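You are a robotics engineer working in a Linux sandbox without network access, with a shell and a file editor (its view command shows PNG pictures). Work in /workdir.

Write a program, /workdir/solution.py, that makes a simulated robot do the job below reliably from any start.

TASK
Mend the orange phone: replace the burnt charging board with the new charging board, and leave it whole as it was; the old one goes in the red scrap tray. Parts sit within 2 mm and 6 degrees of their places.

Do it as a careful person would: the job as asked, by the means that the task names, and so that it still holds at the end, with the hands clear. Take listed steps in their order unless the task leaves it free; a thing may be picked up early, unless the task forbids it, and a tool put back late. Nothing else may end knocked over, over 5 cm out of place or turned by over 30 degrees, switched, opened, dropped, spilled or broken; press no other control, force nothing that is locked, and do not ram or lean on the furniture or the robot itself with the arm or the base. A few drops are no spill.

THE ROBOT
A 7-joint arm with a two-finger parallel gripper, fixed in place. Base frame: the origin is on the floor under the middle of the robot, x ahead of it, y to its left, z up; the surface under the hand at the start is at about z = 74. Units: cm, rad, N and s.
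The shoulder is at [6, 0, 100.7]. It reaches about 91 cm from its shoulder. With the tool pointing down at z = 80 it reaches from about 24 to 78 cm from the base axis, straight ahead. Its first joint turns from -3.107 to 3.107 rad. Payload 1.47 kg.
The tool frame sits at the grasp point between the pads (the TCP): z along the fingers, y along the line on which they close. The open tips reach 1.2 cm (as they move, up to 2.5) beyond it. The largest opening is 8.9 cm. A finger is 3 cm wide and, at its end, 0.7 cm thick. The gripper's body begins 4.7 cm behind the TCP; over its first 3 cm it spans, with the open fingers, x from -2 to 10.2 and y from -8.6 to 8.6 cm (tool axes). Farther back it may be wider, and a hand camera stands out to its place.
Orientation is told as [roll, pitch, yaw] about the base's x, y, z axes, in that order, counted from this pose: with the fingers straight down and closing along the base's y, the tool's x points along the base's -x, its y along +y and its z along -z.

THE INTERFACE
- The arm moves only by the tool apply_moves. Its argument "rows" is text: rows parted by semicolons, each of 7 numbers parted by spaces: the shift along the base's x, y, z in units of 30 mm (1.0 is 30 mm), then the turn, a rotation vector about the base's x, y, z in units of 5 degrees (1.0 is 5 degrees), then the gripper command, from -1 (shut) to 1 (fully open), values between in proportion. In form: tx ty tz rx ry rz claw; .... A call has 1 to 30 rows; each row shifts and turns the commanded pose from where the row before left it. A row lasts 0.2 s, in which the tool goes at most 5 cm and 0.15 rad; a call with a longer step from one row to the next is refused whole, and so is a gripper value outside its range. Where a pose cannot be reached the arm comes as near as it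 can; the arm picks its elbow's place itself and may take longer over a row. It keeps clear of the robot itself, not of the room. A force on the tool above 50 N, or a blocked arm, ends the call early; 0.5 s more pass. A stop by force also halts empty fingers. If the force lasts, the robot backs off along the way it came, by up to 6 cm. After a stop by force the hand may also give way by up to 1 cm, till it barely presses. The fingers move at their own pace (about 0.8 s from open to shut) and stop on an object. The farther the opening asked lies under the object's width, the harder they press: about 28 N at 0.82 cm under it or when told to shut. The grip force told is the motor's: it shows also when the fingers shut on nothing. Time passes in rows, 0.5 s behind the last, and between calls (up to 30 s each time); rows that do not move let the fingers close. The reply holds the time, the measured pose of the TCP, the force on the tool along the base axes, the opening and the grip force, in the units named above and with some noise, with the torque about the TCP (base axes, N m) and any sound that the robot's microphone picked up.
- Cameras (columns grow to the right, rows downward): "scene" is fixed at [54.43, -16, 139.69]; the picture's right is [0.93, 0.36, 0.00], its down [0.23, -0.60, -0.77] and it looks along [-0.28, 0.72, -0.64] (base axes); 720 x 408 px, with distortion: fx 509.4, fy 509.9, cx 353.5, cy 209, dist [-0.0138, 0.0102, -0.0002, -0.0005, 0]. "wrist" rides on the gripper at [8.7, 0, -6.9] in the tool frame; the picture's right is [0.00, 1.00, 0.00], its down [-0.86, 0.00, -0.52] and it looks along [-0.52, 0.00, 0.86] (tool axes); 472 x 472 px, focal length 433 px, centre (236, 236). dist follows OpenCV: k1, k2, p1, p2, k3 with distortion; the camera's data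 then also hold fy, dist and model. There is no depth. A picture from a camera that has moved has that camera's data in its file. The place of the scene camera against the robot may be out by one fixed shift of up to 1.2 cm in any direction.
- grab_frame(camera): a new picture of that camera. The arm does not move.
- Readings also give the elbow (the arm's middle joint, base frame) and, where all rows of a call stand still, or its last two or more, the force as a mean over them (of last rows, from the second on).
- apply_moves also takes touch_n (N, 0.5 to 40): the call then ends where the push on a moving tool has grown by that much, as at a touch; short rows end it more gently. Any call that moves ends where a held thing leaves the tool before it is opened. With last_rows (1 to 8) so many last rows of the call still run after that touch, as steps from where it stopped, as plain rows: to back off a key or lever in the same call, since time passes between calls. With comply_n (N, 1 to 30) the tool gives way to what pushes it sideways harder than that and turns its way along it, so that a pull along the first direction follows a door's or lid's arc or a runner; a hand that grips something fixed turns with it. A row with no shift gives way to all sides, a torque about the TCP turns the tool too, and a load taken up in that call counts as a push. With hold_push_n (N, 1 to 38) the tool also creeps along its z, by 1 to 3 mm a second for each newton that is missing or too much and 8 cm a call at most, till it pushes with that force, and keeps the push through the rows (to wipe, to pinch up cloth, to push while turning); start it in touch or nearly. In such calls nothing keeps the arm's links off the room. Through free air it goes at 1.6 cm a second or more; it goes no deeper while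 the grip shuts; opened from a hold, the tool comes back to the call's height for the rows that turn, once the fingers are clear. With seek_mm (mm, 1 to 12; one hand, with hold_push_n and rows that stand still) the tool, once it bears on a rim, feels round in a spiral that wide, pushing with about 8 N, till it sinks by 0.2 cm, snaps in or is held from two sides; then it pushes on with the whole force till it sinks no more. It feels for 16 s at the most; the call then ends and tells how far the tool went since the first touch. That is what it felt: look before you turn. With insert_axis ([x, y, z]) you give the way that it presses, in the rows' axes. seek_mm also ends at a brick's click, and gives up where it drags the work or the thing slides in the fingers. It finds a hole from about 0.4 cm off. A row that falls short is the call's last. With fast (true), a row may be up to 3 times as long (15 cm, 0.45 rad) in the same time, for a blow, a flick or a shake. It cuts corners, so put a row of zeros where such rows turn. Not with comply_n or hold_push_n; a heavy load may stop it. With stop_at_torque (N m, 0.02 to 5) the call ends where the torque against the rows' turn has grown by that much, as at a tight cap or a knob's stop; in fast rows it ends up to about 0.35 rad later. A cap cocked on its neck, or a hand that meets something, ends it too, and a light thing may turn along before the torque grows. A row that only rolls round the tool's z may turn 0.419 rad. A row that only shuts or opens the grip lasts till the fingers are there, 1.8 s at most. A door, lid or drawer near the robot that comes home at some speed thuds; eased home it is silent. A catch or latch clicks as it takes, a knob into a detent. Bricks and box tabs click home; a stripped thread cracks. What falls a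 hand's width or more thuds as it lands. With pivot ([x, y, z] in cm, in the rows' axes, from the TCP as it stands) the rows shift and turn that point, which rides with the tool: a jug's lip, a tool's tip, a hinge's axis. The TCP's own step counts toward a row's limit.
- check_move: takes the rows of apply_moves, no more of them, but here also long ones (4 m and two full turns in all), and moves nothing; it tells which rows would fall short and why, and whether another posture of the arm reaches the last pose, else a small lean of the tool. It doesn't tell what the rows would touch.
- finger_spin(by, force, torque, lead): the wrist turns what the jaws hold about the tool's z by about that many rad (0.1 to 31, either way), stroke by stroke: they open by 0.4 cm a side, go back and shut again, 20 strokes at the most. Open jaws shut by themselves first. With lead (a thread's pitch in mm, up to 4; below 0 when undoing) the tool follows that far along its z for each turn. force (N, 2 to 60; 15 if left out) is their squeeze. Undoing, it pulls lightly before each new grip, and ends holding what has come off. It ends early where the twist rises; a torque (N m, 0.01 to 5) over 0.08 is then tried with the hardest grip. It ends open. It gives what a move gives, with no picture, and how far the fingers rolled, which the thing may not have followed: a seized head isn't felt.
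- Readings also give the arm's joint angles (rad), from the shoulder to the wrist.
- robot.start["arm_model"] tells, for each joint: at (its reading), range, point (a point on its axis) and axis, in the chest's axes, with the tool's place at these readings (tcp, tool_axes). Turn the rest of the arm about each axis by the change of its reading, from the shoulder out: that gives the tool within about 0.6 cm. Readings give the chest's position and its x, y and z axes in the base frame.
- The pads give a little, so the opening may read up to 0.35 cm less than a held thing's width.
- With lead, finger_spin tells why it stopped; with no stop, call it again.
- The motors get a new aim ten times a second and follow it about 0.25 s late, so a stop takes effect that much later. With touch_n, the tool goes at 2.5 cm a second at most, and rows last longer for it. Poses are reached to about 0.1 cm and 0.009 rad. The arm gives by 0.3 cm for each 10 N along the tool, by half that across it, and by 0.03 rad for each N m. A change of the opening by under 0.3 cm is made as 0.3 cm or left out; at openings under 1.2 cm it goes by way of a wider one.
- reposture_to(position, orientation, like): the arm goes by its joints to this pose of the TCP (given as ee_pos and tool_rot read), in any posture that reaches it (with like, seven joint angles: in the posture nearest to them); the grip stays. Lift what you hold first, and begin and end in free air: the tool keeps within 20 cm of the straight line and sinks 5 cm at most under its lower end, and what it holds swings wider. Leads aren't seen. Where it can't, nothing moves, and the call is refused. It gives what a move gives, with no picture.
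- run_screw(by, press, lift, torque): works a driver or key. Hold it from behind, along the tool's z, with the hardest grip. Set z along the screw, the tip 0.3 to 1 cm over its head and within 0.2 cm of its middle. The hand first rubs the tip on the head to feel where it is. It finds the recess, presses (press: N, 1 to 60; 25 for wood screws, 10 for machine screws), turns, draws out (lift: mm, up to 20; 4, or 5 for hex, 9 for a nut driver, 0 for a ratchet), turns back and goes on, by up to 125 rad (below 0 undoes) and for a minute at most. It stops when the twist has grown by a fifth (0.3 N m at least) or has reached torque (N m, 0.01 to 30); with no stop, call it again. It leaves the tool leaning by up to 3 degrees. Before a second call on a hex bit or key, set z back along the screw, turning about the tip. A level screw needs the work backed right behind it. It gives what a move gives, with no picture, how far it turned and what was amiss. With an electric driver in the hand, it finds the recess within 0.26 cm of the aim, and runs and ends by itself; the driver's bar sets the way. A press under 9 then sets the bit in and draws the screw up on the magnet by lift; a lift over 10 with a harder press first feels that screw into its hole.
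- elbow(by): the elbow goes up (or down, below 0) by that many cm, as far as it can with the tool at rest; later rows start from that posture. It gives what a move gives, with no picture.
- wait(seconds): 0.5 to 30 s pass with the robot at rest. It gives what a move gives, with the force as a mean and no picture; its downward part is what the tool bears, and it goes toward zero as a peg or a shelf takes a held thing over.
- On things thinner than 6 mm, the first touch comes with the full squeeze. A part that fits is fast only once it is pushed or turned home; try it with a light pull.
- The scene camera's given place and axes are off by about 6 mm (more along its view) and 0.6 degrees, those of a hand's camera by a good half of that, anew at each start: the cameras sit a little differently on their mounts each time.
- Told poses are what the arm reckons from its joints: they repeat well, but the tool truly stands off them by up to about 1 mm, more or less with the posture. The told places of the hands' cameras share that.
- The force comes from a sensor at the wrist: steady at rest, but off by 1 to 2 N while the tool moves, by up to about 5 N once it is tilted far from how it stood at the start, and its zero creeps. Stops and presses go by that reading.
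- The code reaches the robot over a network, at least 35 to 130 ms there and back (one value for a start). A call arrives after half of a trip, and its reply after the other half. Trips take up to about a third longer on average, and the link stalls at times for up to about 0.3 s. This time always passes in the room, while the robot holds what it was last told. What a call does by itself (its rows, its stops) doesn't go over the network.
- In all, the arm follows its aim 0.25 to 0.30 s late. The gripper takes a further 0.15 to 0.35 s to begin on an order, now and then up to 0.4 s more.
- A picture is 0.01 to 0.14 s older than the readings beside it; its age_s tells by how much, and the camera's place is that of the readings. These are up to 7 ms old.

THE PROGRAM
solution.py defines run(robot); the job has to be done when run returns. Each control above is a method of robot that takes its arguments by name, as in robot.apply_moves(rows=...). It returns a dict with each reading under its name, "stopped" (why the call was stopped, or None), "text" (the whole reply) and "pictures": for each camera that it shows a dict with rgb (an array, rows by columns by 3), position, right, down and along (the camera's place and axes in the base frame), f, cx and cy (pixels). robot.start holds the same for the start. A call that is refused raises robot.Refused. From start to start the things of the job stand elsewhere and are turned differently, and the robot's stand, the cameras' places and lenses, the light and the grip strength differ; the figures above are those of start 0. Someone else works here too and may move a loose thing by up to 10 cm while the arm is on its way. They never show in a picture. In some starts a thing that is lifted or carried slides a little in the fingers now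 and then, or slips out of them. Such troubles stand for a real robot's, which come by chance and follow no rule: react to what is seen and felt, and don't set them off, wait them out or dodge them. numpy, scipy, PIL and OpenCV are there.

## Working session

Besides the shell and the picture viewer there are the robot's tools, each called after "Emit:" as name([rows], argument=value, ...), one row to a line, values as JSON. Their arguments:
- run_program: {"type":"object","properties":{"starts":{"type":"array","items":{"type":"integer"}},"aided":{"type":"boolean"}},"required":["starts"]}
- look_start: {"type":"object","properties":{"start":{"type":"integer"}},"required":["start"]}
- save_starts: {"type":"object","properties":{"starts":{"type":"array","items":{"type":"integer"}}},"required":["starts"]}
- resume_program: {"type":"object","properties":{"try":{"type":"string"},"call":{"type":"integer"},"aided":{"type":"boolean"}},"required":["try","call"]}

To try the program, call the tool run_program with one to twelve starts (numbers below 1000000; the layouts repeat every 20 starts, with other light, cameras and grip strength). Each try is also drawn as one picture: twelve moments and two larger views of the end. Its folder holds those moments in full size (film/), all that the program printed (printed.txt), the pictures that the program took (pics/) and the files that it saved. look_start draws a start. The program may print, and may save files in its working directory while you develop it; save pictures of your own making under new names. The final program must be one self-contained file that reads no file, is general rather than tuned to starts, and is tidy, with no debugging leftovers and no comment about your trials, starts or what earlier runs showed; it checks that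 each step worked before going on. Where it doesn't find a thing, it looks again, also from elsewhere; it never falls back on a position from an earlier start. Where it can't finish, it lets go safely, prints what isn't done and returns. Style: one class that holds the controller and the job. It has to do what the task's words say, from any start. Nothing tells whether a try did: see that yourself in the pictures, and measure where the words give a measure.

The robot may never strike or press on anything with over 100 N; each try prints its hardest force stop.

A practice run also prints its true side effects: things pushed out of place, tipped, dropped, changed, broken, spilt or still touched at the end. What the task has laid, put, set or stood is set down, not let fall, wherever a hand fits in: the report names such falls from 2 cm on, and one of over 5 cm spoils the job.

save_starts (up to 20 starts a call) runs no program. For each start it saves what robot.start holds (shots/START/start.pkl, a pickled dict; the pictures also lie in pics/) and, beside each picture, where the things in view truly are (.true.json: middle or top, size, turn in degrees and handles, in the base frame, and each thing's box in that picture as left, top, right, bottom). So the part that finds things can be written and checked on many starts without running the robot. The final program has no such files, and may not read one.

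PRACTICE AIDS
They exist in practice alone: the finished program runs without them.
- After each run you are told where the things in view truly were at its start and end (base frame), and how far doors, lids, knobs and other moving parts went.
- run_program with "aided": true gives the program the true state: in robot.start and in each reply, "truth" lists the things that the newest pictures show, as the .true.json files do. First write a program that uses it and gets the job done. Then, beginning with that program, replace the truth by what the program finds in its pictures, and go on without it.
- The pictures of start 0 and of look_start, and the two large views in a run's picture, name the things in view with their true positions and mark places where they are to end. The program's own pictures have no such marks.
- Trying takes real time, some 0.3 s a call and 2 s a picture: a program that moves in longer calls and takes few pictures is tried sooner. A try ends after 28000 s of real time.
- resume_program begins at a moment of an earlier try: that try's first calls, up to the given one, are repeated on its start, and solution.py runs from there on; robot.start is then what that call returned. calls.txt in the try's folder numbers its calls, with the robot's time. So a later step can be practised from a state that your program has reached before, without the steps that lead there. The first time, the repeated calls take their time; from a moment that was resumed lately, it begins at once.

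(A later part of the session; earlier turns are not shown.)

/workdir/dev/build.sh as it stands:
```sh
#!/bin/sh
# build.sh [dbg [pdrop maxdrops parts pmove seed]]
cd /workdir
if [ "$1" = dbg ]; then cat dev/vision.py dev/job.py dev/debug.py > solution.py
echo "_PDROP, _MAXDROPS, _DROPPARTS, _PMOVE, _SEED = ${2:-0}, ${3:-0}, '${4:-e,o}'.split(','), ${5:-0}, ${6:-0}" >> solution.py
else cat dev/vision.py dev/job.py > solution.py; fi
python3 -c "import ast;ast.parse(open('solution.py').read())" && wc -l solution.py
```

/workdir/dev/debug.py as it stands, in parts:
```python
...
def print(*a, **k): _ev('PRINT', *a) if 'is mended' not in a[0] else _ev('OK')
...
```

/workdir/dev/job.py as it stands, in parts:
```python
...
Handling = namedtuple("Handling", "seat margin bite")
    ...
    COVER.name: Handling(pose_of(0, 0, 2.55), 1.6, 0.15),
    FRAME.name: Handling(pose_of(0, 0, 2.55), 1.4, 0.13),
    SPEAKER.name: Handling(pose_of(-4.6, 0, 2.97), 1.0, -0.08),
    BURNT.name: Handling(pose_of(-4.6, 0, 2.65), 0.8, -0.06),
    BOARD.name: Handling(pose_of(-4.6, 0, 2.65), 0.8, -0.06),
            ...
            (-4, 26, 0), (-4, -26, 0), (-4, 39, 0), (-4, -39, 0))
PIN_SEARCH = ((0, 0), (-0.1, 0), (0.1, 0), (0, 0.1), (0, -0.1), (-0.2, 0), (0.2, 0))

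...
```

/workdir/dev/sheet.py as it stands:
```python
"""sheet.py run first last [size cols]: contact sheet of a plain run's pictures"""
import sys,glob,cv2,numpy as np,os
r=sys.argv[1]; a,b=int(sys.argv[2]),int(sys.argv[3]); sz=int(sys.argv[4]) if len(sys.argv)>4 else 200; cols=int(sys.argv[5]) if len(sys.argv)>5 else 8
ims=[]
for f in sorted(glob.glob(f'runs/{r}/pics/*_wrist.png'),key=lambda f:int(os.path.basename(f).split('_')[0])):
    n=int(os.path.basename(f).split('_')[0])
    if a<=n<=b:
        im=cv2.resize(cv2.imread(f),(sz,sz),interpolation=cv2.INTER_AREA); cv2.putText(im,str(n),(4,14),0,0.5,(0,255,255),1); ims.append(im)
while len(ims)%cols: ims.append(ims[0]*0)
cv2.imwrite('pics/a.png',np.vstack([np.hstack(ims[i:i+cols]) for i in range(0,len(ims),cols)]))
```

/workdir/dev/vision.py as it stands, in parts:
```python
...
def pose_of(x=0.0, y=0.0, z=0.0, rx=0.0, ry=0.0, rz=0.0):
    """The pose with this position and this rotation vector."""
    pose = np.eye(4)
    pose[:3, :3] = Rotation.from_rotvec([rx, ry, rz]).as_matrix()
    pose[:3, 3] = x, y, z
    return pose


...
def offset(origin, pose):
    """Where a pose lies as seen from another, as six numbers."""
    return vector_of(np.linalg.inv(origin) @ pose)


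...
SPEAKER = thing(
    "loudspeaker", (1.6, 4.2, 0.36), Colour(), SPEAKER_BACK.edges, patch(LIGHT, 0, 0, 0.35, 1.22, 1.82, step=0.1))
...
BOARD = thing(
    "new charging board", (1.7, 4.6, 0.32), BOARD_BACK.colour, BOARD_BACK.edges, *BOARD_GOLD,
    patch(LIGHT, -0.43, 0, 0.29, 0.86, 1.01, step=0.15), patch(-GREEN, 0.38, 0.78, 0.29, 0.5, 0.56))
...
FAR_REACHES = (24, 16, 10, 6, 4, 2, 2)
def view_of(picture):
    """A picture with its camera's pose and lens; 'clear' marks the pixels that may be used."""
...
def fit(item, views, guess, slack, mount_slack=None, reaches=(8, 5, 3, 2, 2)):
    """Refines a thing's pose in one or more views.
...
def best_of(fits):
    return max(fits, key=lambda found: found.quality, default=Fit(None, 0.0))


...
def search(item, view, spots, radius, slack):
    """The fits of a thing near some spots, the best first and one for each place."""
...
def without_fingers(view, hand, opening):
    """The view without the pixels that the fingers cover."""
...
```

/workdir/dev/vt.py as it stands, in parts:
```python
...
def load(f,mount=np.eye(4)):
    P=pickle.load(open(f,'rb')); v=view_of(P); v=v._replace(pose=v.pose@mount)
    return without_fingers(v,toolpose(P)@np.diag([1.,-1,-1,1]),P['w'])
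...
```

View /workdir/pics/a.png

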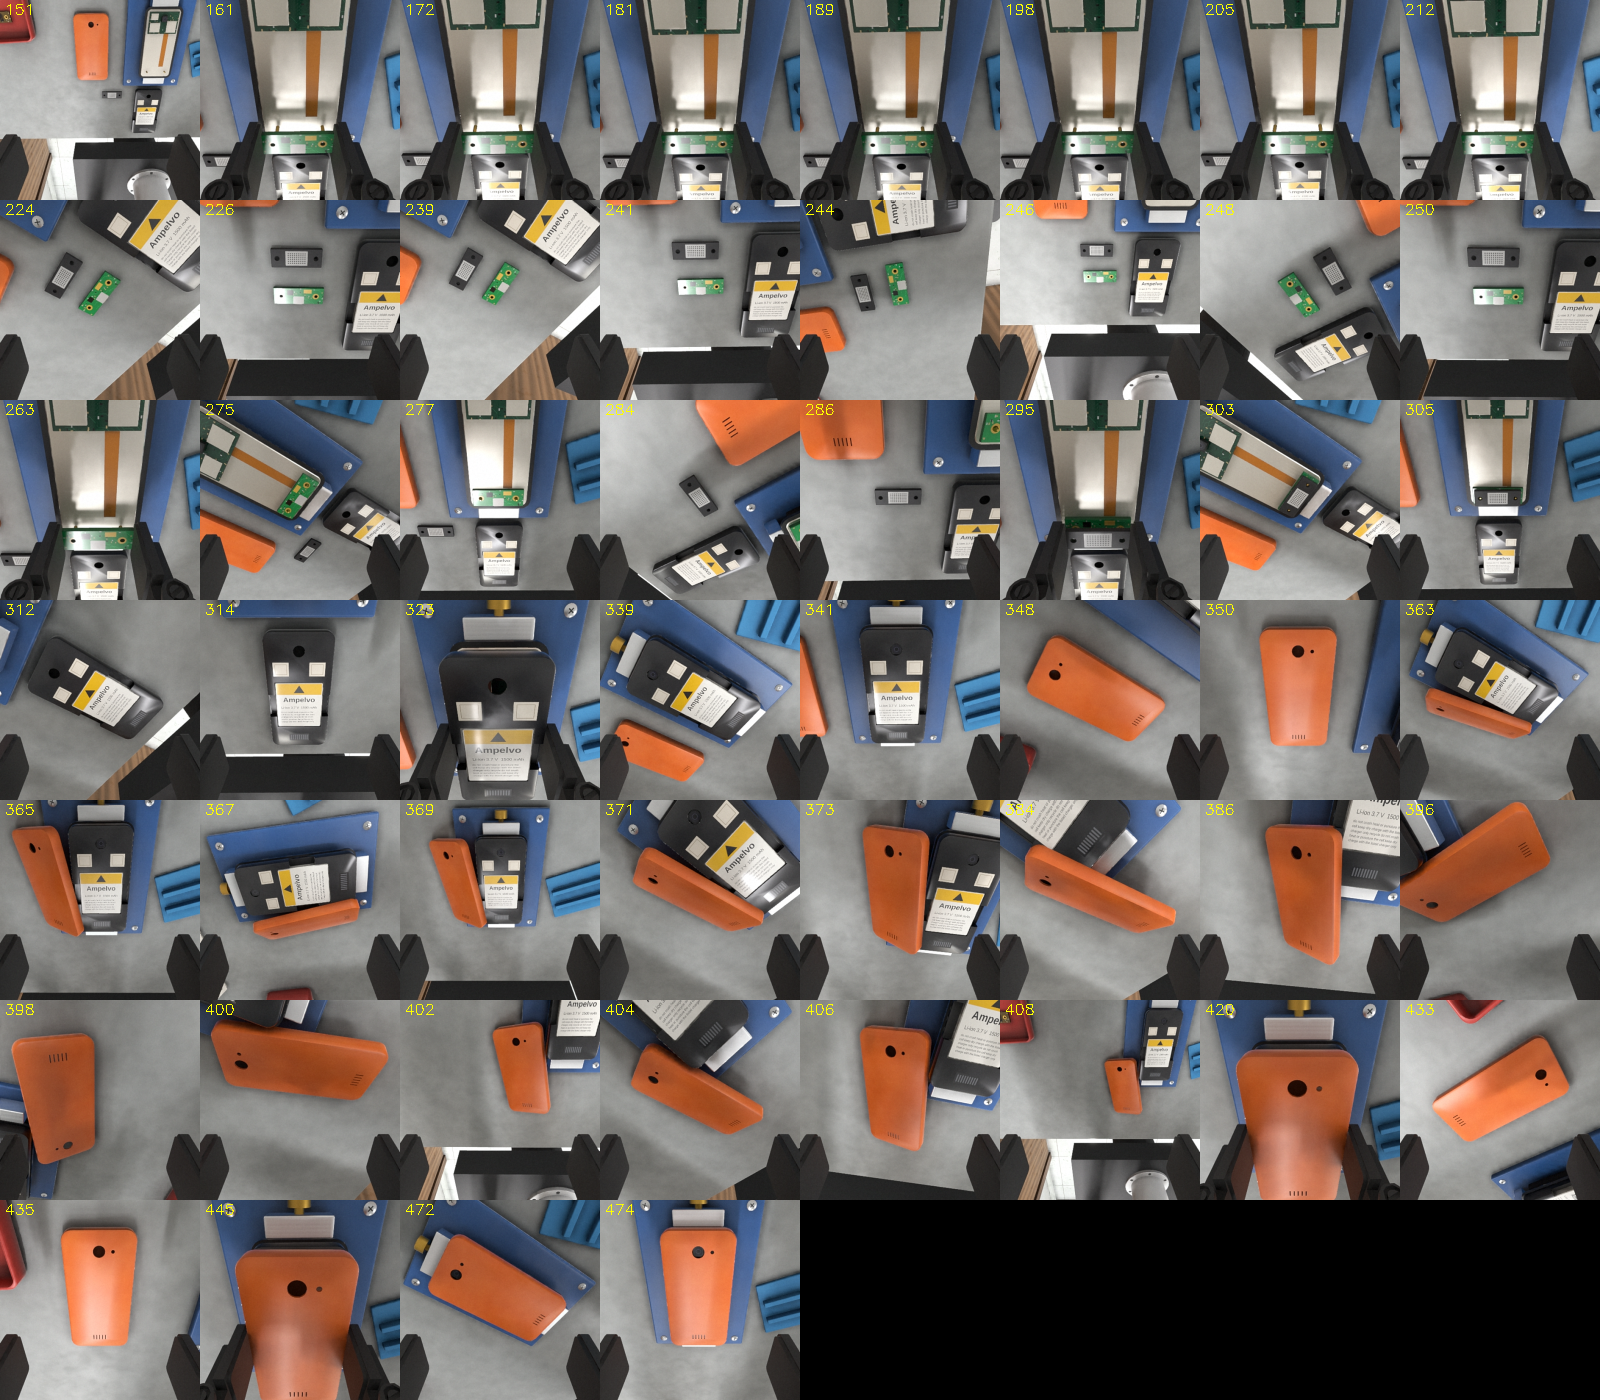

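```bash
cd /workdir && cp solution.py dev/solution_v4_plain.py && dev/build.sh dbg
```

```text
1150 solution.py
```

Emit:
run_program(starts=[101,102], aided=true)

```text
start 101: the program ran to its end; ended at 462 s after 314 calls; force stops 0; side effects: none; picture: runs/033_start101/film.png
truly, at the start (base frame, cm): new charging board middle [44.1, -5.6, 75.3], turned 19.0 degrees; orange back cover middle [47.0, 4.0, 77.1], turned -90.0 degrees; mend scrap top [51.5, 31.0, 74.4], turned -87.0 degrees; phone leaflet middle [70.7, 2.0, 87.3], turned -93.0 degrees; ribbed parts rest middle [46.1, -11.3, 74.5], turned -71.0 degrees; red scrap tray middle [51.5, 31.0, 75.2], turned -87.0 degrees
truly, at the end (base frame, cm): inner frame middle [47.0, 4.0, 77.0], turned -90.0 degrees; orange back cover middle [47.0, 4.0, 77.1], turned -90.0 degrees; burnt charging board middle [51.4, 31.0, 74.6], turned 93.0 degrees; mend scrap top [51.5, 31.0, 74.4], turned -87.0 degrees; ribbed parts rest middle [46.1, -11.3, 74.5], turned -71.0 degrees; phone leaflet middle [70.7, 2.0, 87.3], turned -93.0 degrees; red scrap tray middle [51.5, 31.0, 75.2], turned -87.0 degrees
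OK
END baILbuNLIba tries 8 felt [-0.1, 0.03, -0.03, -0.03, -0.04]

start 102: the program ran to its end; ended at 414 s after 265 calls; force stops 0; side effects: none; picture: runs/033_start102/film.png
truly, at the start (base frame, cm): new charging board middle [38.3, 26.9, 75.3], turned 14.0 degrees; inner frame middle [37.5, 43.1, 77.0], turned -45.0 degrees; orange back cover middle [37.5, 43.1, 77.1], turned -45.0 degrees; mend scrap top [21.6, 65.4, 74.4], turned -42.0 degrees; phone leaflet middle [47.0, 64.7, 87.3], turned -42.0 degrees; red scrap tray middle [21.6, 65.4, 75.2], turned -42.0 degrees; ribbed parts rest middle [39.8, 21.0, 74.5], turned -76.0 degrees
truly, at the end (base frame, cm): inner frame middle [37.5, 43.1, 77.0], turned -45.0 degrees; orange back cover middle [37.5, 43.1, 77.1], turned -45.0 degrees; burnt charging board middle [21.4, 65.3, 74.6], turned 138.0 degrees; mend scrap top [21.6, 65.5, 74.4], turned -42.0 degrees; phone leaflet middle [47.0, 64.7, 87.3], turned -42.0 degrees; ribbed parts rest middle [39.8, 21.0, 74.5], turned -76.0 degrees; red scrap tray middle [21.6, 65.5, 75.2], turned -42.0 degrees
OK
END baILbuNLIba tries 8 felt [-0.02, 0.06, 0.0, -0.01, -0.01]
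```

```bash
cd /workdir && grep -nE "put_on_pins|check_grip|new charging" runs/033_start101/log.txt | cut -c1-190 | head -70; grep -n grab_frame runs/032_start101/calls.txt | sed -n 28,52p | tr '\n' ';'; cat runs/032_start101/pics/161_wrist.json
```

```text
1:        TRUE new charging board [44.1, -5.6, 75.3] 19.0 0 [75.1, 75.4]
177:   search new charging board: [44.08 -5.61 75.25] yaw 108.6 tilt 4.2 q 0.92
182:   fit best_of<recognise<measure<locate<locate new charging board: [43.98 -5.67 74.98] yaw 109.2 tilt 0.2 q 0.88 
183:   fit best_of<recognise<measure<locate<locate new charging board: [43.98 -5.68 74.98] yaw -70.7 tilt 0.1 q 0.61 
184:   fit recognise<measure<locate<locate new charging board (back): [43.98 -5.67 75.04] yaw 109.4 tilt 7.0 q 0.69 
185:   fit measure<locate<locate new charging board: [44.01 -5.66 75.00] yaw 109.3 tilt 0.0 q 0.87 
186:   LOCATED new charging board rel [-2.87 -9.61  1.1 ] [44.01 -5.66 75.00] yaw 109.3 tilt 0.0 err [-0.09 -0.06 -0.14] dyaw 0.3 true tilt 0
195:138 t235 travel<line_up<put_on_pins<flip [42.2, 3.96, 80.05] tip 77.72 F [0.6, -0.6, -0.1] w 4.6 ff 22.0 q7 0.1  
196:139 PIC check_grip<line_up<put_on_pins<flip
197:        TRUE new charging board [42.4, 3.9, 78.2] -90.0 0 [78.0, 78.4]
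198:   fit best_of<check_grip<line_up<put_on_pins<flip new charging board: [42.21 3.92 77.94] yaw 0.3 tilt 0.4 q 0.89 
199:   fit best_of<check_grip<line_up<put_on_pins<flip new charging board: [42.21 3.92 77.95] yaw 0.3 tilt 0.4 q 0.89 
200:140 t236 travel<line_up<put_on_pins<flip [42.27, 4.04, 80.04] tip 77.71 F [0.1, -0.5, 0.1] w 4.6 ff 21.5 q7 0.1  
201:141 t237 descend<line_up<put_on_pins<flip [42.25, 4.0, 79.67] tip 77.34 F [0.2, -0.5, 0.1] w 4.6 ff 22.0 q7 0.1  
202:145 t242 descend<put_on_pins<flip [42.3, 3.99, 79.33] tip 77.00 F [0.3, -0.3, 0.2] w 4.6 ff 22.2 q7 0.1  TOUCH
203:146 t243 travel<line_up<put_on_pins<flip [42.26, 3.96, 80.01] tip 77.68 F [0.1, -0.4, 0.0] w 4.6 ff 21.7 q7 0.1  
204:147 t244 travel<line_up<put_on_pins<flip [42.14, 3.92, 80.0] tip 77.67 F [0.1, -0.5, 0.1] w 4.6 ff 21.6 q7 0.1  
205:148 PIC check_grip<line_up<put_on_pins<flip
206:        TRUE new charging board [42.3, 3.9, 78.2] -91.0 1 [78.0, 78.4]
207:   fit best_of<check_grip<line_up<put_on_pins<flip new charging board: [42.13 3.94 77.89] yaw -0.2 tilt 0.3 q 0.87 
208:   fit best_of<check_grip<line_up<put_on_pins<flip new charging board: [42.13 3.94 77.89] yaw -0.2 tilt 0.3 q 0.87 
209:149 t245 travel<line_up<put_on_pins<flip [42.16, 3.93, 80.01] tip 77.68 F [0.3, -0.4, 0.0] w 4.6 ff 22.3 q7 0.1  
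210:150 t247 descend<line_up<put_on_pins<flip [42.15, 3.95, 79.6] tip 77.27 F [0.2, -0.5, 0.2] w 4.6 ff 21.8 q7 0.1  
211:152 t250 descend<put_on_pins<flip [42.27, 3.96, 79.24] tip 76.91 F [0.2, -0.2, 0.3] w 4.6 ff 22.0 q7 0.1  TOUCH
212:153 t250 travel<line_up<put_on_pins<flip [42.2, 3.93, 80.06] tip 77.73 F [0.2, -0.4, -0.1] w 4.6 ff 22.2 q7 0.1  
213:154 t251 travel<line_up<put_on_pins<flip [42.41, 3.84, 80.04] tip 77.71 F [0.4, -0.5, -0.1] w 4.6 ff 21.8 q7 0.1  
214:155 PIC check_grip<line_up<put_on_pins<flip
215:        TRUE new charging board [42.6, 3.8, 78.2] -90.0 0 [78.0, 78.4]
216:   fit best_of<check_grip<line_up<put_on_pins<flip new charging board: [42.43 3.82 77.95] yaw 0.0 tilt 0.1 q 0.88 
217:   fit best_of<check_grip<line_up<put_on_pins<flip new charging board: [42.43 3.82 77.95] yaw 0.0 tilt 0.2 q 0.88 
218:156 t252 travel<line_up<put_on_pins<flip [42.44, 3.96, 80.02] tip 77.69 F [0.3, -0.5, -0.1] w 4.6 ff 21.8 q7 0.1  
219:157 t254 descend<line_up<put_on_pins<flip [42.43, 3.94, 79.63] tip 77.30 F [0.3, -0.5, 0.0] w 4.6 ff 21.8 q7 0.1  
220:159 t256 descend<put_on_pins<flip [42.4, 3.95, 79.33] tip 77.00 F [0.2, -0.2, 0.6] w 4.6 ff 21.4 q7 0.1  TOUCH
221:160 t257 travel<line_up<put_on_pins<flip [42.38, 3.94, 80.06] tip 77.73 F [0.3, -0.4, -0.3] w 4.6 ff 21.7 q7 0.1  
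222:161 t258 travel<line_up<put_on_pins<flip [42.3, 4.01, 80.08] tip 77.75 F [0.3, -0.4, -0.2] w 4.6 ff 21.8 q7 0.1  
223:162 PIC check_grip<line_up<put_on_pins<flip
224:        TRUE new charging board [42.5, 4.0, 78.2] -90.0 0 [78.0, 78.4]
225:   fit best_of<check_grip<line_up<put_on_pins<flip new charging board: [42.29 4.00 77.97] yaw 0.0 tilt 0.1 q 0.88 
226:   fit best_of<check_grip<line_up<put_on_pins<flip new charging board: [42.29 4.00 77.97] yaw 0.0 tilt 0.1 q 0.88 
227:163 t259 travel<line_up<put_on_pins<flip [42.31, 4.0, 80.08] tip 77.75 F [0.3, -0.4, -0.1] w 4.6 ff 21.5 q7 0.1  
228:164 t261 descend<line_up<put_on_pins<flip [42.29, 3.98, 79.59] tip 77.26 F [0.1, -0.5, 0.1] w 4.6 ff 22.2 q7 0.1  
229:166 t263 descend<put_on_pins<flip [42.34, 4.06, 79.34] tip 77.01 F [0.3, -0.6, 0.1] w 4.6 ff 22.2 q7 0.1  TOUCH
230:167 t264 travel<line_up<put_on_pins<flip [42.31, 4.06, 79.99] tip 77.66 F [0.1, -0.4, -0.1] w 4.6 ff 22.1 q7 0.1  
231:168 t265 travel<line_up<put_on_pins<flip [42.34, 3.8, 79.99] tip 77.66 F [0.2, -0.6, -0.1] w 4.6 ff 21.7 q7 0.1  
232:169 PIC check_grip<line_up<put_on_pins<flip
233:        TRUE new charging board [42.5, 3.8, 78.2] -90.0 0 [78.0, 78.3]
234:   fit best_of<check_grip<line_up<put_on_pins<flip new charging board: [42.34 3.81 77.89] yaw -0.0 tilt 0.1 q 0.89 
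235:   fit best_of<check_grip<line_up<put_on_pins<flip new charging board: [42.34 3.81 77.89] yaw -0.0 tilt 0.1 q 0.89 
236:170 t266 travel<line_up<put_on_pins<flip [42.34, 3.82, 79.99] tip 77.66 F [0.3, -0.5, 0.0] w 4.6 ff 21.9 q7 0.1  
237:171 t268 descend<line_up<put_on_pins<flip [42.33, 3.85, 79.62] tip 77.29 F [0.4, -0.6, 0.2] w 4.6 ff 22.1 q7 0.1  
238:173 t271 descend<put_on_pins<flip [42.35, 3.86, 79.34] tip 77.01 F [0.3, -0.7, 0.3] w 4.6 ff 21.2 q7 0.1  TOUCH
239:174 t272 travel<line_up<put_on_pins<flip [42.33, 3.85, 79.99] tip 77.66 F [0.2, -0.5, -0.2] w 4.6 ff 22.3 q7 0.1  
240:175 t272 travel<line_up<put_on_pins<flip [42.08, 3.95, 79.96] tip 77.63 F [0.3, -0.6, -0.1] w 4.6 ff 21.4 q7 0.1  
241:176 PIC check_grip<line_up<put_on_pins<flip
242:        TRUE new charging board [42.3, 3.9, 78.1] -90.0 0 [77.9, 78.3]
243:   fit best_of<check_grip<line_up<put_on_pins<flip new charging board: [42.05 3.91 77.85] yaw -0.0 tilt 0.2 q 0.90 
244:   fit best_of<check_grip<line_up<put_on_pins<flip new charging board: [42.05 3.91 77.85] yaw -0.0 tilt 0.2 q 0.90 
245:177 t273 travel<line_up<put_on_pins<flip [42.09, 3.94, 79.98] tip 77.65 F [0.4, -0.4, -0.2] w 4.6 ff 21.6 q7 0.1  
246:178 t275 descend<line_up<put_on_pins<flip [42.1, 3.92, 79.62] tip 77.29 F [0.0, -0.5, 0.0] w 4.6 ff 21.8 q7 0.1  
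247:183 t282 descend<put_on_pins<flip [42.14, 4.0, 78.87] tip 76.54 F [0.1, -0.5, 0.2] w 4.6 ff 22.0 q7 0.1  TOUCH
248:184 t283 set_fingers<withdraw<let_go<put_on_pins<flip [42.14, 4.0, 78.87] tip 76.67 F [0.1, -0.7, 0.0] w 5.4 ff 0.1 q7 0.1  
249:185 t284 withdraw<let_go<put_on_pins<flip [42.05, 3.98, 81.98] tip 79.78 F [-0.1, -0.5, -0.1] w 5.4 ff 0.0 q7 0.1  
252:        TRUE new charging board [42.4, 4.0, 76.8] -91.0 0 [76.6, 77.0]
255:   fit best_of<recognise<measure<locate<locate new charging board: [42.18 3.93 76.52] yaw -0.9 tilt 1.1 q 0.79 
256:   fit best_of<recognise<measure<locate<locate new charging board: [42.16 3.92 76.50] yaw 178.9 tilt 1.2 q 0.54 
257:   fit recognise<measure<locate<locate new charging board (back): [42.19 3.95 76.60] yaw -1.8 tilt 7.5 q 0.64 
258:   fit measure<locate<locate new charging board: [42.20 3.97 76.55] yaw -0.5 tilt 0.0 q 0.76 
259:   LOCATED new charging board rel [-4.7   0.02  2.65] [42.20 3.97 76.55] yaw -0.5 tilt 0.0 err [-0.2  -0.03 -0.09] dyaw 0.5 true tilt 0
263:   FELT new charging board 0.03
280:206 t318 travel<line_up<put_on_pins<flip [42.33, 3.94, 80.09] tip 77.71 F [0.4, -0.6, -0.3] w 4.2 ff 22.8 q7 0.1  
111:111 181.2 s grab_frame;113:113 185.4 s grab_frame;115:115 187.8 s grab_frame;117:117 191.4 s grab_frame;119:119 195.9 s grab_frame;121:121 198.4 s grab_frame;123:123 202.2 s grab_frame;132:132 222.2 s grab_frame;142:142 232.6 s grab_frame;150:150 240.6 s grab_frame;158:158 248.5 s grab_frame;166:166 256.2 s grab_frame;173:173 263.4 s grab_frame;179:179 269.1 s grab_frame;190:190 285.7 s grab_frame;192:192 288.0 s grab_frame;204:204 308.7 s grab_frame;206:206 311.1 s grab_frame;208:208 314.7 s grab_frame;210:210 318.3 s grab_frame;212:212 323.1 s grab_frame;214:214 325.4 s grab_frame;226:226 346.2 s grab_frame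;237:237 360.2 s grab_frame;239:239 362.6 s grab_frame;{"position": [50.9, 4.06, 86.9], "right": [-0.0084, -1.0, 0.0038], "down": [-0.8583, 0.0092, 0.5132], "along": [-0.5132, 0.0011, -0.8583], "f": 432.7, "cx": 236.0, "cy": 236.0, "age_s": 0.049}
```

```bash
cd /workdir && python3 - <<'EOF'
import cv2,numpy as np
ims=[]
for n in (161,172,205,263):
    im=cv2.imread(f'runs/032_start101/pics/{n}_wrist.png')[250:420,110:380]
    im=cv2.resize(im,None,fx=2.8,fy=2.8,interpolation=cv2.INTER_CUBIC); cv2.putText(im,str(n),(4,20),0,0.7,(0,255,255),2); ims.append(im)
cv2.imwrite('pics/a.png',np.vstack([np.hstack(ims[:2]),np.hstack(ims[2:])]))
EOF
```

```text
(no output)
```

View /workdir/pics/a.png

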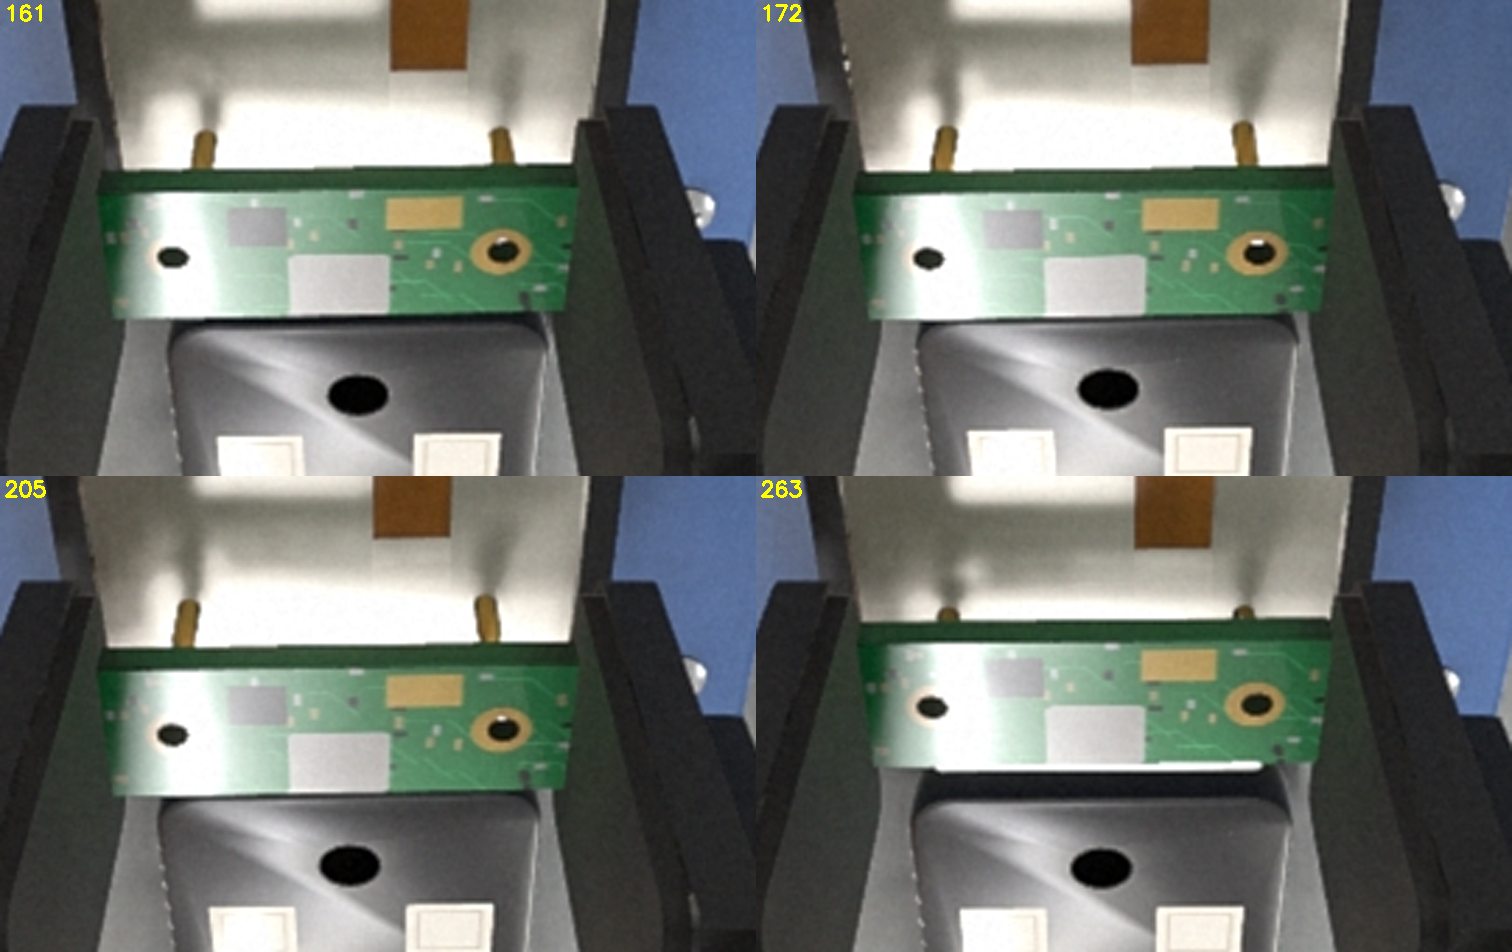

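```bash
cd /workdir && python3 - <<'EOF'
import glob,re
for f in sorted(glob.glob('runs/0[23]*/log.txt')):
    if int(f[5:8])<21 or 'start30' in f: continue
    out=[];cur=None
    for l in open(f):
        if 'fit best_of<check_grip' in l and 'put_on_pins' in l: part='B' if 'board' in l else 'S'
        m=re.match(r'\d+ t\d+ descend<put_on_pins\S* \[([^\]]*)\] tip ([\d.]+)',l)
        if m: cur=(cur or [])+[float(m.group(2))]
        if cur and ('let_go' in l or 'set_down' in l):
            out.append(f"{part}{len(cur)}{'' if 'set_down' not in l else 'x'}({cur[-1]:.2f})"); cur=None
    print(f[5:-8],*out)
EOF
```

```text
Traceback (most recent call last):
  File "<stdin>", line 10, in <module>
NameError: name 'part' is not defined
```

```bash
cd /workdir && cat > dev/pins.py <<'EOF'
import glob,re,sys
for f in sorted(glob.glob('runs/0*/log.txt')):
    if int(f[5:8])<int(sys.argv[1]) or 'start30/' in f: continue
    out=[];cur=None;part='?'
    for l in open(f):
        if 'check_grip' in l and 'fit' in l: part='B' if 'board' in l else 'S'
        m=re.match(r'\d+ t\d+ descend<put_on_pins\S* \[([^\]]*)\] tip ([\d.]+)',l)
        if m: cur=(cur or [])+[float(m.group(2))]
        if cur and ('let_go' in l or 'set_down' in l):
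            out.append(f"{part}{len(cur)}{'' if 'set_down' not in l else 'x'}({cur[-1]:.2f})"); cur=None
    print(f[5:-8],*out)
EOF
python3 dev/pins.py 19
```

```text
019_start10
019_start11
019_start12
019_start13
019_start14
019_start6
019_start8
019_start9
020_start14 B1(76.73) S1(76.98) S5(77.00)
020_start6 B2(76.69) S2(77.02)
021_start14 B1(76.64) S1(76.99)
021_start15 B2(76.64) S1(77.02)
021_start16
022_start14 B2(76.68) S1(77.04)
022_start15 B2(76.67) S2(77.01)
022_start16 B2(76.67) S1(77.22)
022_start17 B1(76.65) S2(76.98)
022_start18 B2(76.68) S2(77.03)
022_start19 B1(76.68) S1(77.00)
023_start20
023_start21 B2(76.70) S1(77.02)
023_start22 B2(76.71) S1(77.01)
023_start23
023_start24
023_start25 B1(76.73) S1(77.04)
024_start23
025_start23
026_start23
027_start27 B2(76.95) S1(77.00)
027_start28 B1(76.70) S1(77.04)
027_start32 B2(76.70) S2(77.02)
027_start39 B1(76.73) S1(77.04)
028_start20 B2(76.63) S1(76.97)
028_start21 B2(76.63) S1(77.00)
028_start23
028_start24 B1(76.68) S1(76.99)
028_start26 B1(76.89) S1(77.04)
028_start29 B2(76.68) S1(77.00)
028_start31 B1(76.63) S2(76.98)
029_start21
030_start21
031_start23
033_start101 B6(76.54) S2(76.90)
033_start102 B2(76.69) S1(77.02)
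```

```bash
cd /workdir && cat > dev/bias.py <<'EOF'
import glob,re,sys,pickle,numpy as np
src=open('/workdir/dev/vision.py').read()+open('/workdir/dev/job.py').read(); exec(src)
def hand_of(P):
    pose=pose_of(*P['ee_pos']); pose[:3,:3]=Rotation.from_euler('xyz',P['tool_rot']).as_matrix()*(-1,-1,1); return pose
R={}
for d in sorted(glob.glob('runs/0*/')):
    if int(d[5:8])<22 or 'start30/' in d: continue
    try: L=open(d+'log.txt').read()
    except: continue
    cov=re.search(r'TRUE orange back cover \[([^\]]*)\] (\S+)',L)
    for m in re.finditer(r'^(\d+) PIC check_grip<line_up<put_on_pins',L,re.M):
        P=pickle.load(open(f'{d}p{int(m.group(1)):03d}.pkl','rb'))
        item=BOARD if 'board' in P['held'] else SPEAKER
        v=view_of(P); v=without_fingers(v._replace(pose=v.pose@P['mount']),hand_of(P),P['w'])
        F=best_of(fit(item,[v],hand_of(P)@P['grip'],(0.5,0.1,0.5,0,0.1,0.03),reaches=r) for r in (FAR_REACHES,FAR_REACHES[3:]))
        t=[t for t in P['truth'] if P['held'] in t['name']]
        if not t: continue
        tj=pose_of(*eval(cov.group(1))[:2],74,rz=np.radians(float(cov.group(2))+90))
        a=offset(P['jig'],F.pose@pose_of(z=item.height/2))[:3]; b=offset(tj,pose_of(*t[0]['centre']))[:3]
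        R.setdefault(item.name,{}).setdefault(d,[]).append(np.r_[a-b,offset(hand_of(P),F.pose)[:3],F.quality])
for k,v in R.items():
    print(k)
    for d,e in v.items(): print('  ',d[5:],len(e),np.mean(e,0).round(2))
    E=np.array([np.mean(e,0) for e in v.values()]); print(' mean',E.mean(0).round(3),'sd',E.std(0).round(3))
EOF
python3 dev/bias.py; for p in "burnt charging board rel \[-4" "new charging board rel \[-4\.[5-7]" "loudspeaker rel \[-4\.[5-7]" "inner frame rel \[-\?0\.[01]" "back cover rel \[-\?0\.[01]"; do grep -h "LOCATED $p" runs/02[2-8]*/log.txt runs/033*/log.txt | sed 's/.*rel \[\([^]]*\)\].*/\1/' | awk -v p="$p" '$2<0.3&&$2>-0.3{n++;x+=$1;y+=$2;xx+=$1*$1}END{print p,n,x/n,y/n,sqrt(xx/n-x*x/n/n)}'; done
```

```text
new charging board
   022_start14/ 2 [-0.07  0.05  0.03 -0.07 -0.06 -2.1   0.73]
   022_start15/ 2 [-0.06  0.05 -0.01 -0.07  0.02 -2.15  0.9 ]
   022_start16/ 2 [-0.09  0.04 -0.05 -0.11 -0.02 -2.18  0.95]
   022_start17/ 1 [-0.08  0.   -0.03  0.03  0.05 -2.18  0.66]
   022_start18/ 2 [-0.05  0.08  0.    0.04  0.01 -2.22  0.78]
   022_start19/ 1 [-0.01  0.01  0.04  0.04  0.02 -2.08  0.78]
   023_start21/ 2 [-0.1   0.03 -0.02 -0.1   0.03 -2.09  0.86]
   023_start22/ 2 [-0.12 -0.01  0.01 -0.08  0.02 -2.1   0.73]
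   023_start25/ 1 [-0.06 -0.05 -0.    0.05 -0.   -2.09  0.81]
   027_start27/ 2 [-0.08  0.   -0.02  0.03 -0.01 -2.36  0.85]
   027_start28/ 1 [-0.05 -0.06  0.03  0.05 -0.   -2.34  0.78]
   027_start32/ 2 [-0.02  0.03 -0.02 -0.08 -0.01 -2.33  0.9 ]
   027_start39/ 1 [ 0.04 -0.01 -0.02 -0.04 -0.03 -2.34  0.79]
   028_start20/ 2 [-0.04  0.05 -0.   -0.02  0.04 -2.1   0.84]
   028_start21/ 2 [-0.05  0.02 -0.05 -0.11  0.03 -2.23  0.94]
   028_start24/ 1 [-0.16 -0.   -0.02 -0.02  0.01 -2.13  0.74]
   028_start26/ 1 [-0.04 -0.02 -0.03 -0.05 -0.02 -2.34  0.88]
   028_start29/ 2 [-0.06  0.07  0.   -0.   -0.03 -2.32  0.92]
   028_start31/ 1 [-0.08  0.04  0.01 -0.05 -0.04 -2.09  0.82]
   033_start101/ 6 [-0.09  0.07 -0.01  0.02 -0.02 -2.1   0.88]
   033_start102/ 2 [-0.09 -0.06 -0.04 -0.05  0.02 -2.12  0.82]
 mean [-6.500e-02  1.500e-02 -1.000e-02 -2.800e-02  1.000e-03 -2.191e+00
  8.260e-01] sd [0.04  0.04  0.025 0.053 0.028 0.102 0.075]
loudspeaker
   022_start14/ 1 [-0.06 -0.02  0.02 -0.06 -0.04 -2.38  0.96]
   022_start15/ 2 [ 0.    0.01 -0.05 -0.1   0.02 -2.41  0.92]
   022_start16/ 1 [-0.08  0.02 -0.01 -0.08 -0.07 -2.48  0.92]
   022_start17/ 2 [-0.04  0.02 -0.01 -0.08  0.01 -2.43  0.95]
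   022_start18/ 2 [-0.06  0.02 -0.   -0.06  0.01 -2.44  0.96]
   022_start19/ 1 [ 0.01 -0.06 -0.02 -0.07  0.   -2.43  0.96]
   023_start21/ 1 [-0.03 -0.01  0.02 -0.04  0.01 -2.4   0.96]
   023_start22/ 1 [-0.04 -0.04 -0.01 -0.    0.03 -2.44  0.96]
   023_start25/ 1 [-0.08  0.01 -0.02 -0.02 -0.01 -2.42  0.97]
   027_start27/ 1 [-0.04 -0.   -0.03  0.   -0.01 -2.44  0.9 ]
   027_start28/ 1 [-0.06 -0.04 -0.07 -0.02 -0.02 -2.45  0.84]
   027_start32/ 2 [-0.08  0.06 -0.04 -0.15  0.01 -2.45  0.9 ]
   027_start39/ 1 [ 0.04  0.03 -0.07  0.03  0.04 -2.43  0.87]
   028_start20/ 1 [ 0.01  0.03 -0.02  0.05 -0.01 -2.44  0.85]
   028_start21/ 1 [-0.02  0.09  0.01  0.02  0.03 -2.39  0.9 ]
   028_start24/ 1 [-0.11  0.02 -0.03  0.02 -0.01 -2.39  0.9 ]
   028_start26/ 1 [ 0.04 -0.02  0.01 -0.    0.   -2.39  0.9 ]
   028_start29/ 1 [-0.1   0.04 -0.   -0.05  0.   -2.39  0.9 ]
   028_start31/ 2 [-0.04  0.05 -0.02 -0.05  0.02 -2.43  0.92]
   033_start101/ 2 [-0.08  0.07 -0.02 -0.02 -0.01 -2.39  0.89]
   033_start102/ 1 [-0.08 -0.03 -0.   -0.06  0.01 -2.45  0.96]
 mean [-4.300e-02  1.100e-02 -1.800e-02 -3.500e-02  1.000e-03 -2.422e+00
  9.190e-01] sd [0.042 0.038 0.025 0.048 0.023 0.026 0.037]
burnt charging board rel [-4 23 -4.6413 0.013913 0.0182505
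new charging board rel [-4.[5-7] 20 -4.634 0.008 0.0440908
loudspeaker rel [-4.[5-7] 45 -4.61711 0.008 0.0326341
inner frame rel [-?0.[01] 47 -0.042766 0.0117021 0.0187596
back cover rel [-?0.[01] 34 0.0144118 0.0170588 0.0283041awk: warning: escape sequence `\[' treated as plain `['
awk: warning: escape sequence `\[' treated as plain `['
awk: warning: escape sequence `\.' treated as plain `.'
awk: warning: escape sequence `\[' treated as plain `['
awk: warning: escape sequence `\.' treated as plain `.'
awk: warning: escape sequence `\[' treated as plain `['
awk: warning: escape sequence `\?' treated as plain `?'
awk: warning: escape sequence `\.' treated as plain `.'
awk: warning: escape sequence `\[' treated as plain `['
awk: warning: escape sequence `\?' treated as plain `?'
awk: warning: escape sequence `\.' treated as plain `.'
```

```bash
cd /workdir && sed -e 's/put_on_pins/clip_on/' -e "s/item=BOARD if 'board' in P\['held'\] else SPEAKER/item=COVER if 'cover' in P['held'] else FRAME/" dev/bias.py > dev/bias2.py && python3 dev/bias2.py | grep -E "^[a-z]|mean" -A0; grep -hE "press<clip_on|descend<clip_on" runs/033_start10*/log.txt | cut -c1-150
```

```text
inner frame
--
 mean [-0.063  0.017  0.019 -0.003 -0.004 -2.288  0.944] sd [0.031 0.046 0.028 0.062 0.029 0.039 0.025]
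back cover
--
 mean [ 5.400e-02  2.730e-01 -1.600e-02  2.000e-03 -1.600e-02 -2.329e+00
254 t382 descend<clip_on<flip [46.91, 3.89, 79.35] tip 77.18 F [0.1, -0.7, -0.6] w 5.6 ff 22.8 q7 0.1  
255 t384 descend<clip_on<flip [46.87, 4.0, 78.95] tip 76.78 F [-2.0, 1.0, -0.7] w 5.6 ff 23.2 q7 0.1  TOUCH
256 t385 press<clip_on<flip [46.86, 4.01, 78.94] tip 76.77 F [-0.8, 0.2, -0.5] w 5.6 ff 23.2 q7 0.1  
257 t386 press<clip_on<flip [46.86, 4.0, 78.84] tip 76.67 F [-1.7, -0.2, 2.7] w 5.6 ff 23.6 q7 0.1  
258 t386 press<clip_on<flip [46.85, 3.99, 78.84] tip 76.67 F [-0.2, 0.1, 3.4] w 5.6 ff 23.0 q7 0.1  
259 t387 press<clip_on<flip [46.85, 3.98, 78.83] tip 76.66 F [-2.1, 0.3, 7.7] w 5.6 ff 23.1 q7 0.1  
260 t388 press<clip_on<flip [46.85, 4.0, 78.83] tip 76.66 F [-1.4, -0.4, 9.0] w 5.6 ff 23.5 q7 0.1  
261 t389 press<clip_on<flip [46.86, 3.99, 78.81] tip 76.64 F [-2.5, 0.6, 12.8] w 5.6 ff 23.4 q7 0.1  
262 t390 press<clip_on<flip [46.82, 4.02, 78.71] tip 76.54 F [-1.9, 0.6, 12.8] w 5.6 ff 23.2 q7 0.1 snap 
263 t390 press<clip_on<flip [46.82, 4.02, 78.71] tip 76.54 F [1.0, -0.2, -2.9] w 5.6 ff 23.1 q7 0.1  
297 t440 descend<clip_on<flip [47.01, 4.0, 79.44] tip 77.34 F [-0.2, -0.6, -0.3] w 5.96 ff 23.3 q7 0.1  
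298 t442 descend<clip_on<flip [46.99, 3.99, 78.89] tip 76.79 F [-0.2, -0.6, -0.2] w 5.96 ff 23.6 q7 0.1  TOUCH
299 t443 press<clip_on<flip [47.0, 4.0, 78.89] tip 76.79 F [-0.8, -0.6, 2.2] w 5.96 ff 23.7 q7 0.1  
300 t444 press<clip_on<flip [47.0, 3.99, 78.88] tip 76.78 F [-2.2, 0.5, 6.5] w 5.96 ff 23.2 q7 0.1  
301 t444 press<clip_on<flip [46.99, 3.99, 78.87] tip 76.77 F [-1.6, -0.1, 8.0] w 5.96 ff 23.7 q7 0.1  
302 t445 press<clip_on<flip [46.99, 4.0, 78.86] tip 76.76 F [-1.8, -0.9, 11.6] w 5.96 ff 23.1 q7 0.1  
303 t446 press<clip_on<flip [46.96, 4.0, 78.76] tip 76.66 F [-2.0, 0.6, 11.6] w 5.96 ff 23.6 q7 0.1 snap 
304 t447 press<clip_on<flip [46.97, 4.0, 78.76] tip 76.66 F [-0.4, -0.8, 0.3] w 5.96 ff 23.2 q7 0.1  
202 t327 descend<clip_on<flip [37.52, 43.21, 79.5] tip 77.34 F [-0.1, 0.0, -0.3] w 5.62 ff 23.6 q7 0.1  
203 t329 descend<clip_on<flip [37.47, 43.15, 78.97] tip 76.81 F [-0.6, -0.5, -0.2] w 5.62 ff 23.5 q7 0.1  TOUCH
204 t330 press<clip_on<flip [37.49, 43.16, 78.97] tip 76.81 F [-2.3, -1.6, 2.3] w 5.62 ff 23.7 q7 0.1  
205 t331 press<clip_on<flip [37.48, 43.15, 78.96] tip 76.80 F [-1.9, -1.1, 4.6] w 5.62 ff 23.7 q7 0.1  
206 t331 press<clip_on<flip [37.47, 43.16, 78.96] tip 76.80 F [-1.0, -1.4, 6.0] w 5.62 ff 23.7 q7 0.1  
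207 t332 press<clip_on<flip [37.46, 43.15, 78.96] tip 76.80 F [-0.4, -0.8, 8.1] w 5.62 ff 23.6 q7 0.1  
208 t333 press<clip_on<flip [37.45, 43.16, 78.95] tip 76.79 F [-0.9, -1.5, 9.8] w 5.62 ff 23.4 q7 0.1  
209 t334 press<clip_on<flip [37.46, 43.16, 78.93] tip 76.77 F [-1.5, -1.8, 12.9] w 5.62 ff 24.0 q7 0.1  
210 t335 press<clip_on<flip [37.42, 43.14, 78.82] tip 76.66 F [-0.9, -2.0, 13.1] w 5.62 ff 23.4 q7 0.1 snap 
211 t336 press<clip_on<flip [37.42, 43.13, 78.82] tip 76.66 F [-0.3, -0.2, 0.0] w 5.62 ff 23.8 q7 0.1  
246 t388 descend<clip_on<flip [37.4, 43.2, 79.86] tip 77.75 F [0.0, 0.0, -0.1] w 5.9 ff 24.1 q7 0.2  
247 t390 descend<clip_on<flip [37.44, 43.19, 79.22] tip 77.11 F [-0.3, -0.8, 3.4] w 5.9 ff 24.1 q7 0.2  
248 t391 press<clip_on<flip [37.44, 43.19, 79.22] tip 77.11 F [-0.1, -0.8, 6.1] w 5.9 ff 24.6 q7 0.2  
249 t392 press<clip_on<flip [37.45, 43.19, 79.22] tip 77.11 F [-0.6, -1.6, 8.0] w 5.9 ff 24.4 q7 0.2  
250 t393 press<clip_on<flip [37.46, 43.18, 79.21] tip 77.10 F [-0.6, -1.0, 9.3] w 5.9 ff 24.5 q7 0.2  
251 t394 press<clip_on<flip [37.46, 43.18, 79.21] tip 77.10 F [-2.0, -2.4, 13.0] w 5.9 ff 24.5 q7 0.2  
252 t395 press<clip_on<flip [37.46, 43.17, 79.2] tip 77.09 F [-0.7, -1.1, 13.6] w 5.9 ff 24.4 q7 0.2  
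253 t396 press<clip_on<flip [37.46, 43.17, 79.2] tip 77.09 F [-2.0, -2.6, 17.4] w 5.9 ff 24.4 q7 0.2  
254 t397 press<clip_on<flip [37.45, 43.16, 79.07] tip 76.96 F [-0.5, -1.3, 16.3] w 5.9 ff 24.3 q7 0.2 snap 
255 t398 press<clip_on<flip [37.45, 43.17, 79.07] tip 76.96 F [0.2, -0.1, 0.3] w 5.9 ff 24.4 q7 0.2  
```

```bash
cd /workdir && python3 dev/bias2.py | sed -n '/back cover/,$p' | cut -c1-100
```

```text
back cover
   022_start14/ 1 [-0.02  0.08  0.03 -0.16 -0.08 -2.17  1.  ]
   022_start15/ 1 [ 0.1   0.01 -0.01  0.02  0.04 -2.29  1.  ]
   022_start16/ 1 [-0.04  0.02 -0.02 -0.03 -0.04 -2.68  1.  ]
   022_start17/ 1 [ 0.01  0.01  0.01 -0.07 -0.02 -2.29  1.  ]
   022_start18/ 1 [-0.06  0.07 -0.05  0.08  0.03 -2.31  0.99]
   022_start19/ 1 [ 0.05  0.01 -0.    0.02  0.02 -2.28  0.98]
   023_start22/ 1 [-0.04 -0.05  0.02 -0.11 -0.01 -2.29  1.  ]
   023_start25/ 2 [ 0.02 -0.01 -0.03 -0.04 -0.03 -2.36  0.98]
   027_start27/ 1 [ 0.09  0.03 -0.02  0.04 -0.   -2.34  0.98]
   027_start28/ 1 [ 0.03 -0.02 -0.02  0.06  0.01 -2.32  0.98]
   027_start32/ 1 [ 0.01  0.04 -0.   -0.03  0.01 -2.27  0.99]
   027_start39/ 1 [ 0.12 -0.01 -0.02  0.06 -0.02 -2.28  1.  ]
   028_start20/ 1 [-0.03 -0.03 -0.04  0.11 -0.04 -2.29  1.  ]
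   028_start24/ 1 [ 0.05  0.01 -0.01  0.08 -0.02 -2.31  1.  ]
   028_start26/ 1 [ 0.09  0.03  0.03  0.01  0.   -2.24  1.  ]
   028_start29/ 1 [ 0.03  0.03 -0.01 -0.03 -0.04 -2.28  1.  ]
   028_start31/ 1 [ 0.06  0.04  0.   -0.01 -0.   -2.35  1.  ]
   030_start21/ 1 [ 0.63  5.23 -0.05  0.09 -0.03 -2.29  0.99]
   033_start101/ 1 [-0.07  0.03 -0.06 -0.09 -0.05 -2.34  0.99]
   033_start102/ 1 [ 0.04 -0.06 -0.04  0.01 -0.05 -2.59  1.  ]
 mean [ 5.400e-02  2.730e-01 -1.600e-02  2.000e-03 -1.600e-02 -2.329e+00
  9.930e-01] sd [0.143 1.138 0.026 0.07  0.029 0.11  0.009]
```

```bash
cd /workdir && python3 - <<'EOF'
s=open('dev/job.py').read()
s=s.replace("FRAME.name: Handling(pose_of(0, 0, 2.55)","FRAME.name: Handling(pose_of(-0.05, 0, 2.55)")
s=s.replace("SPEAKER.name: Handling(pose_of(-4.6, 0, 2.97)","SPEAKER.name: Handling(pose_of(-4.65, 0, 2.97)")
s=s.replace("pose_of(-4.6, 0, 2.65)","pose_of(-4.67, 0, 2.65)")
s=s.replace("PIN_SEARCH = ((0, 0), (-0.1, 0), (0.1, 0), (0, 0.1), (0, -0.1), (-0.2, 0), (0.2, 0))",
"""# Shifts at which a small part is tried on its pins, one after the other.
PIN_SEARCH = ((0, 0), (-0.08, 0), (0.08, 0), (0, -0.08), (0, 0.08), (-0.1, -0.1), (-0.1, 0.1), (-0.17, 0), (0.17, 0))""")
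open('dev/job.py','w').write(s)
EOF
python3 dev/sheet.py 032_start102 0 500 180 9
```

```text
(no output)
```

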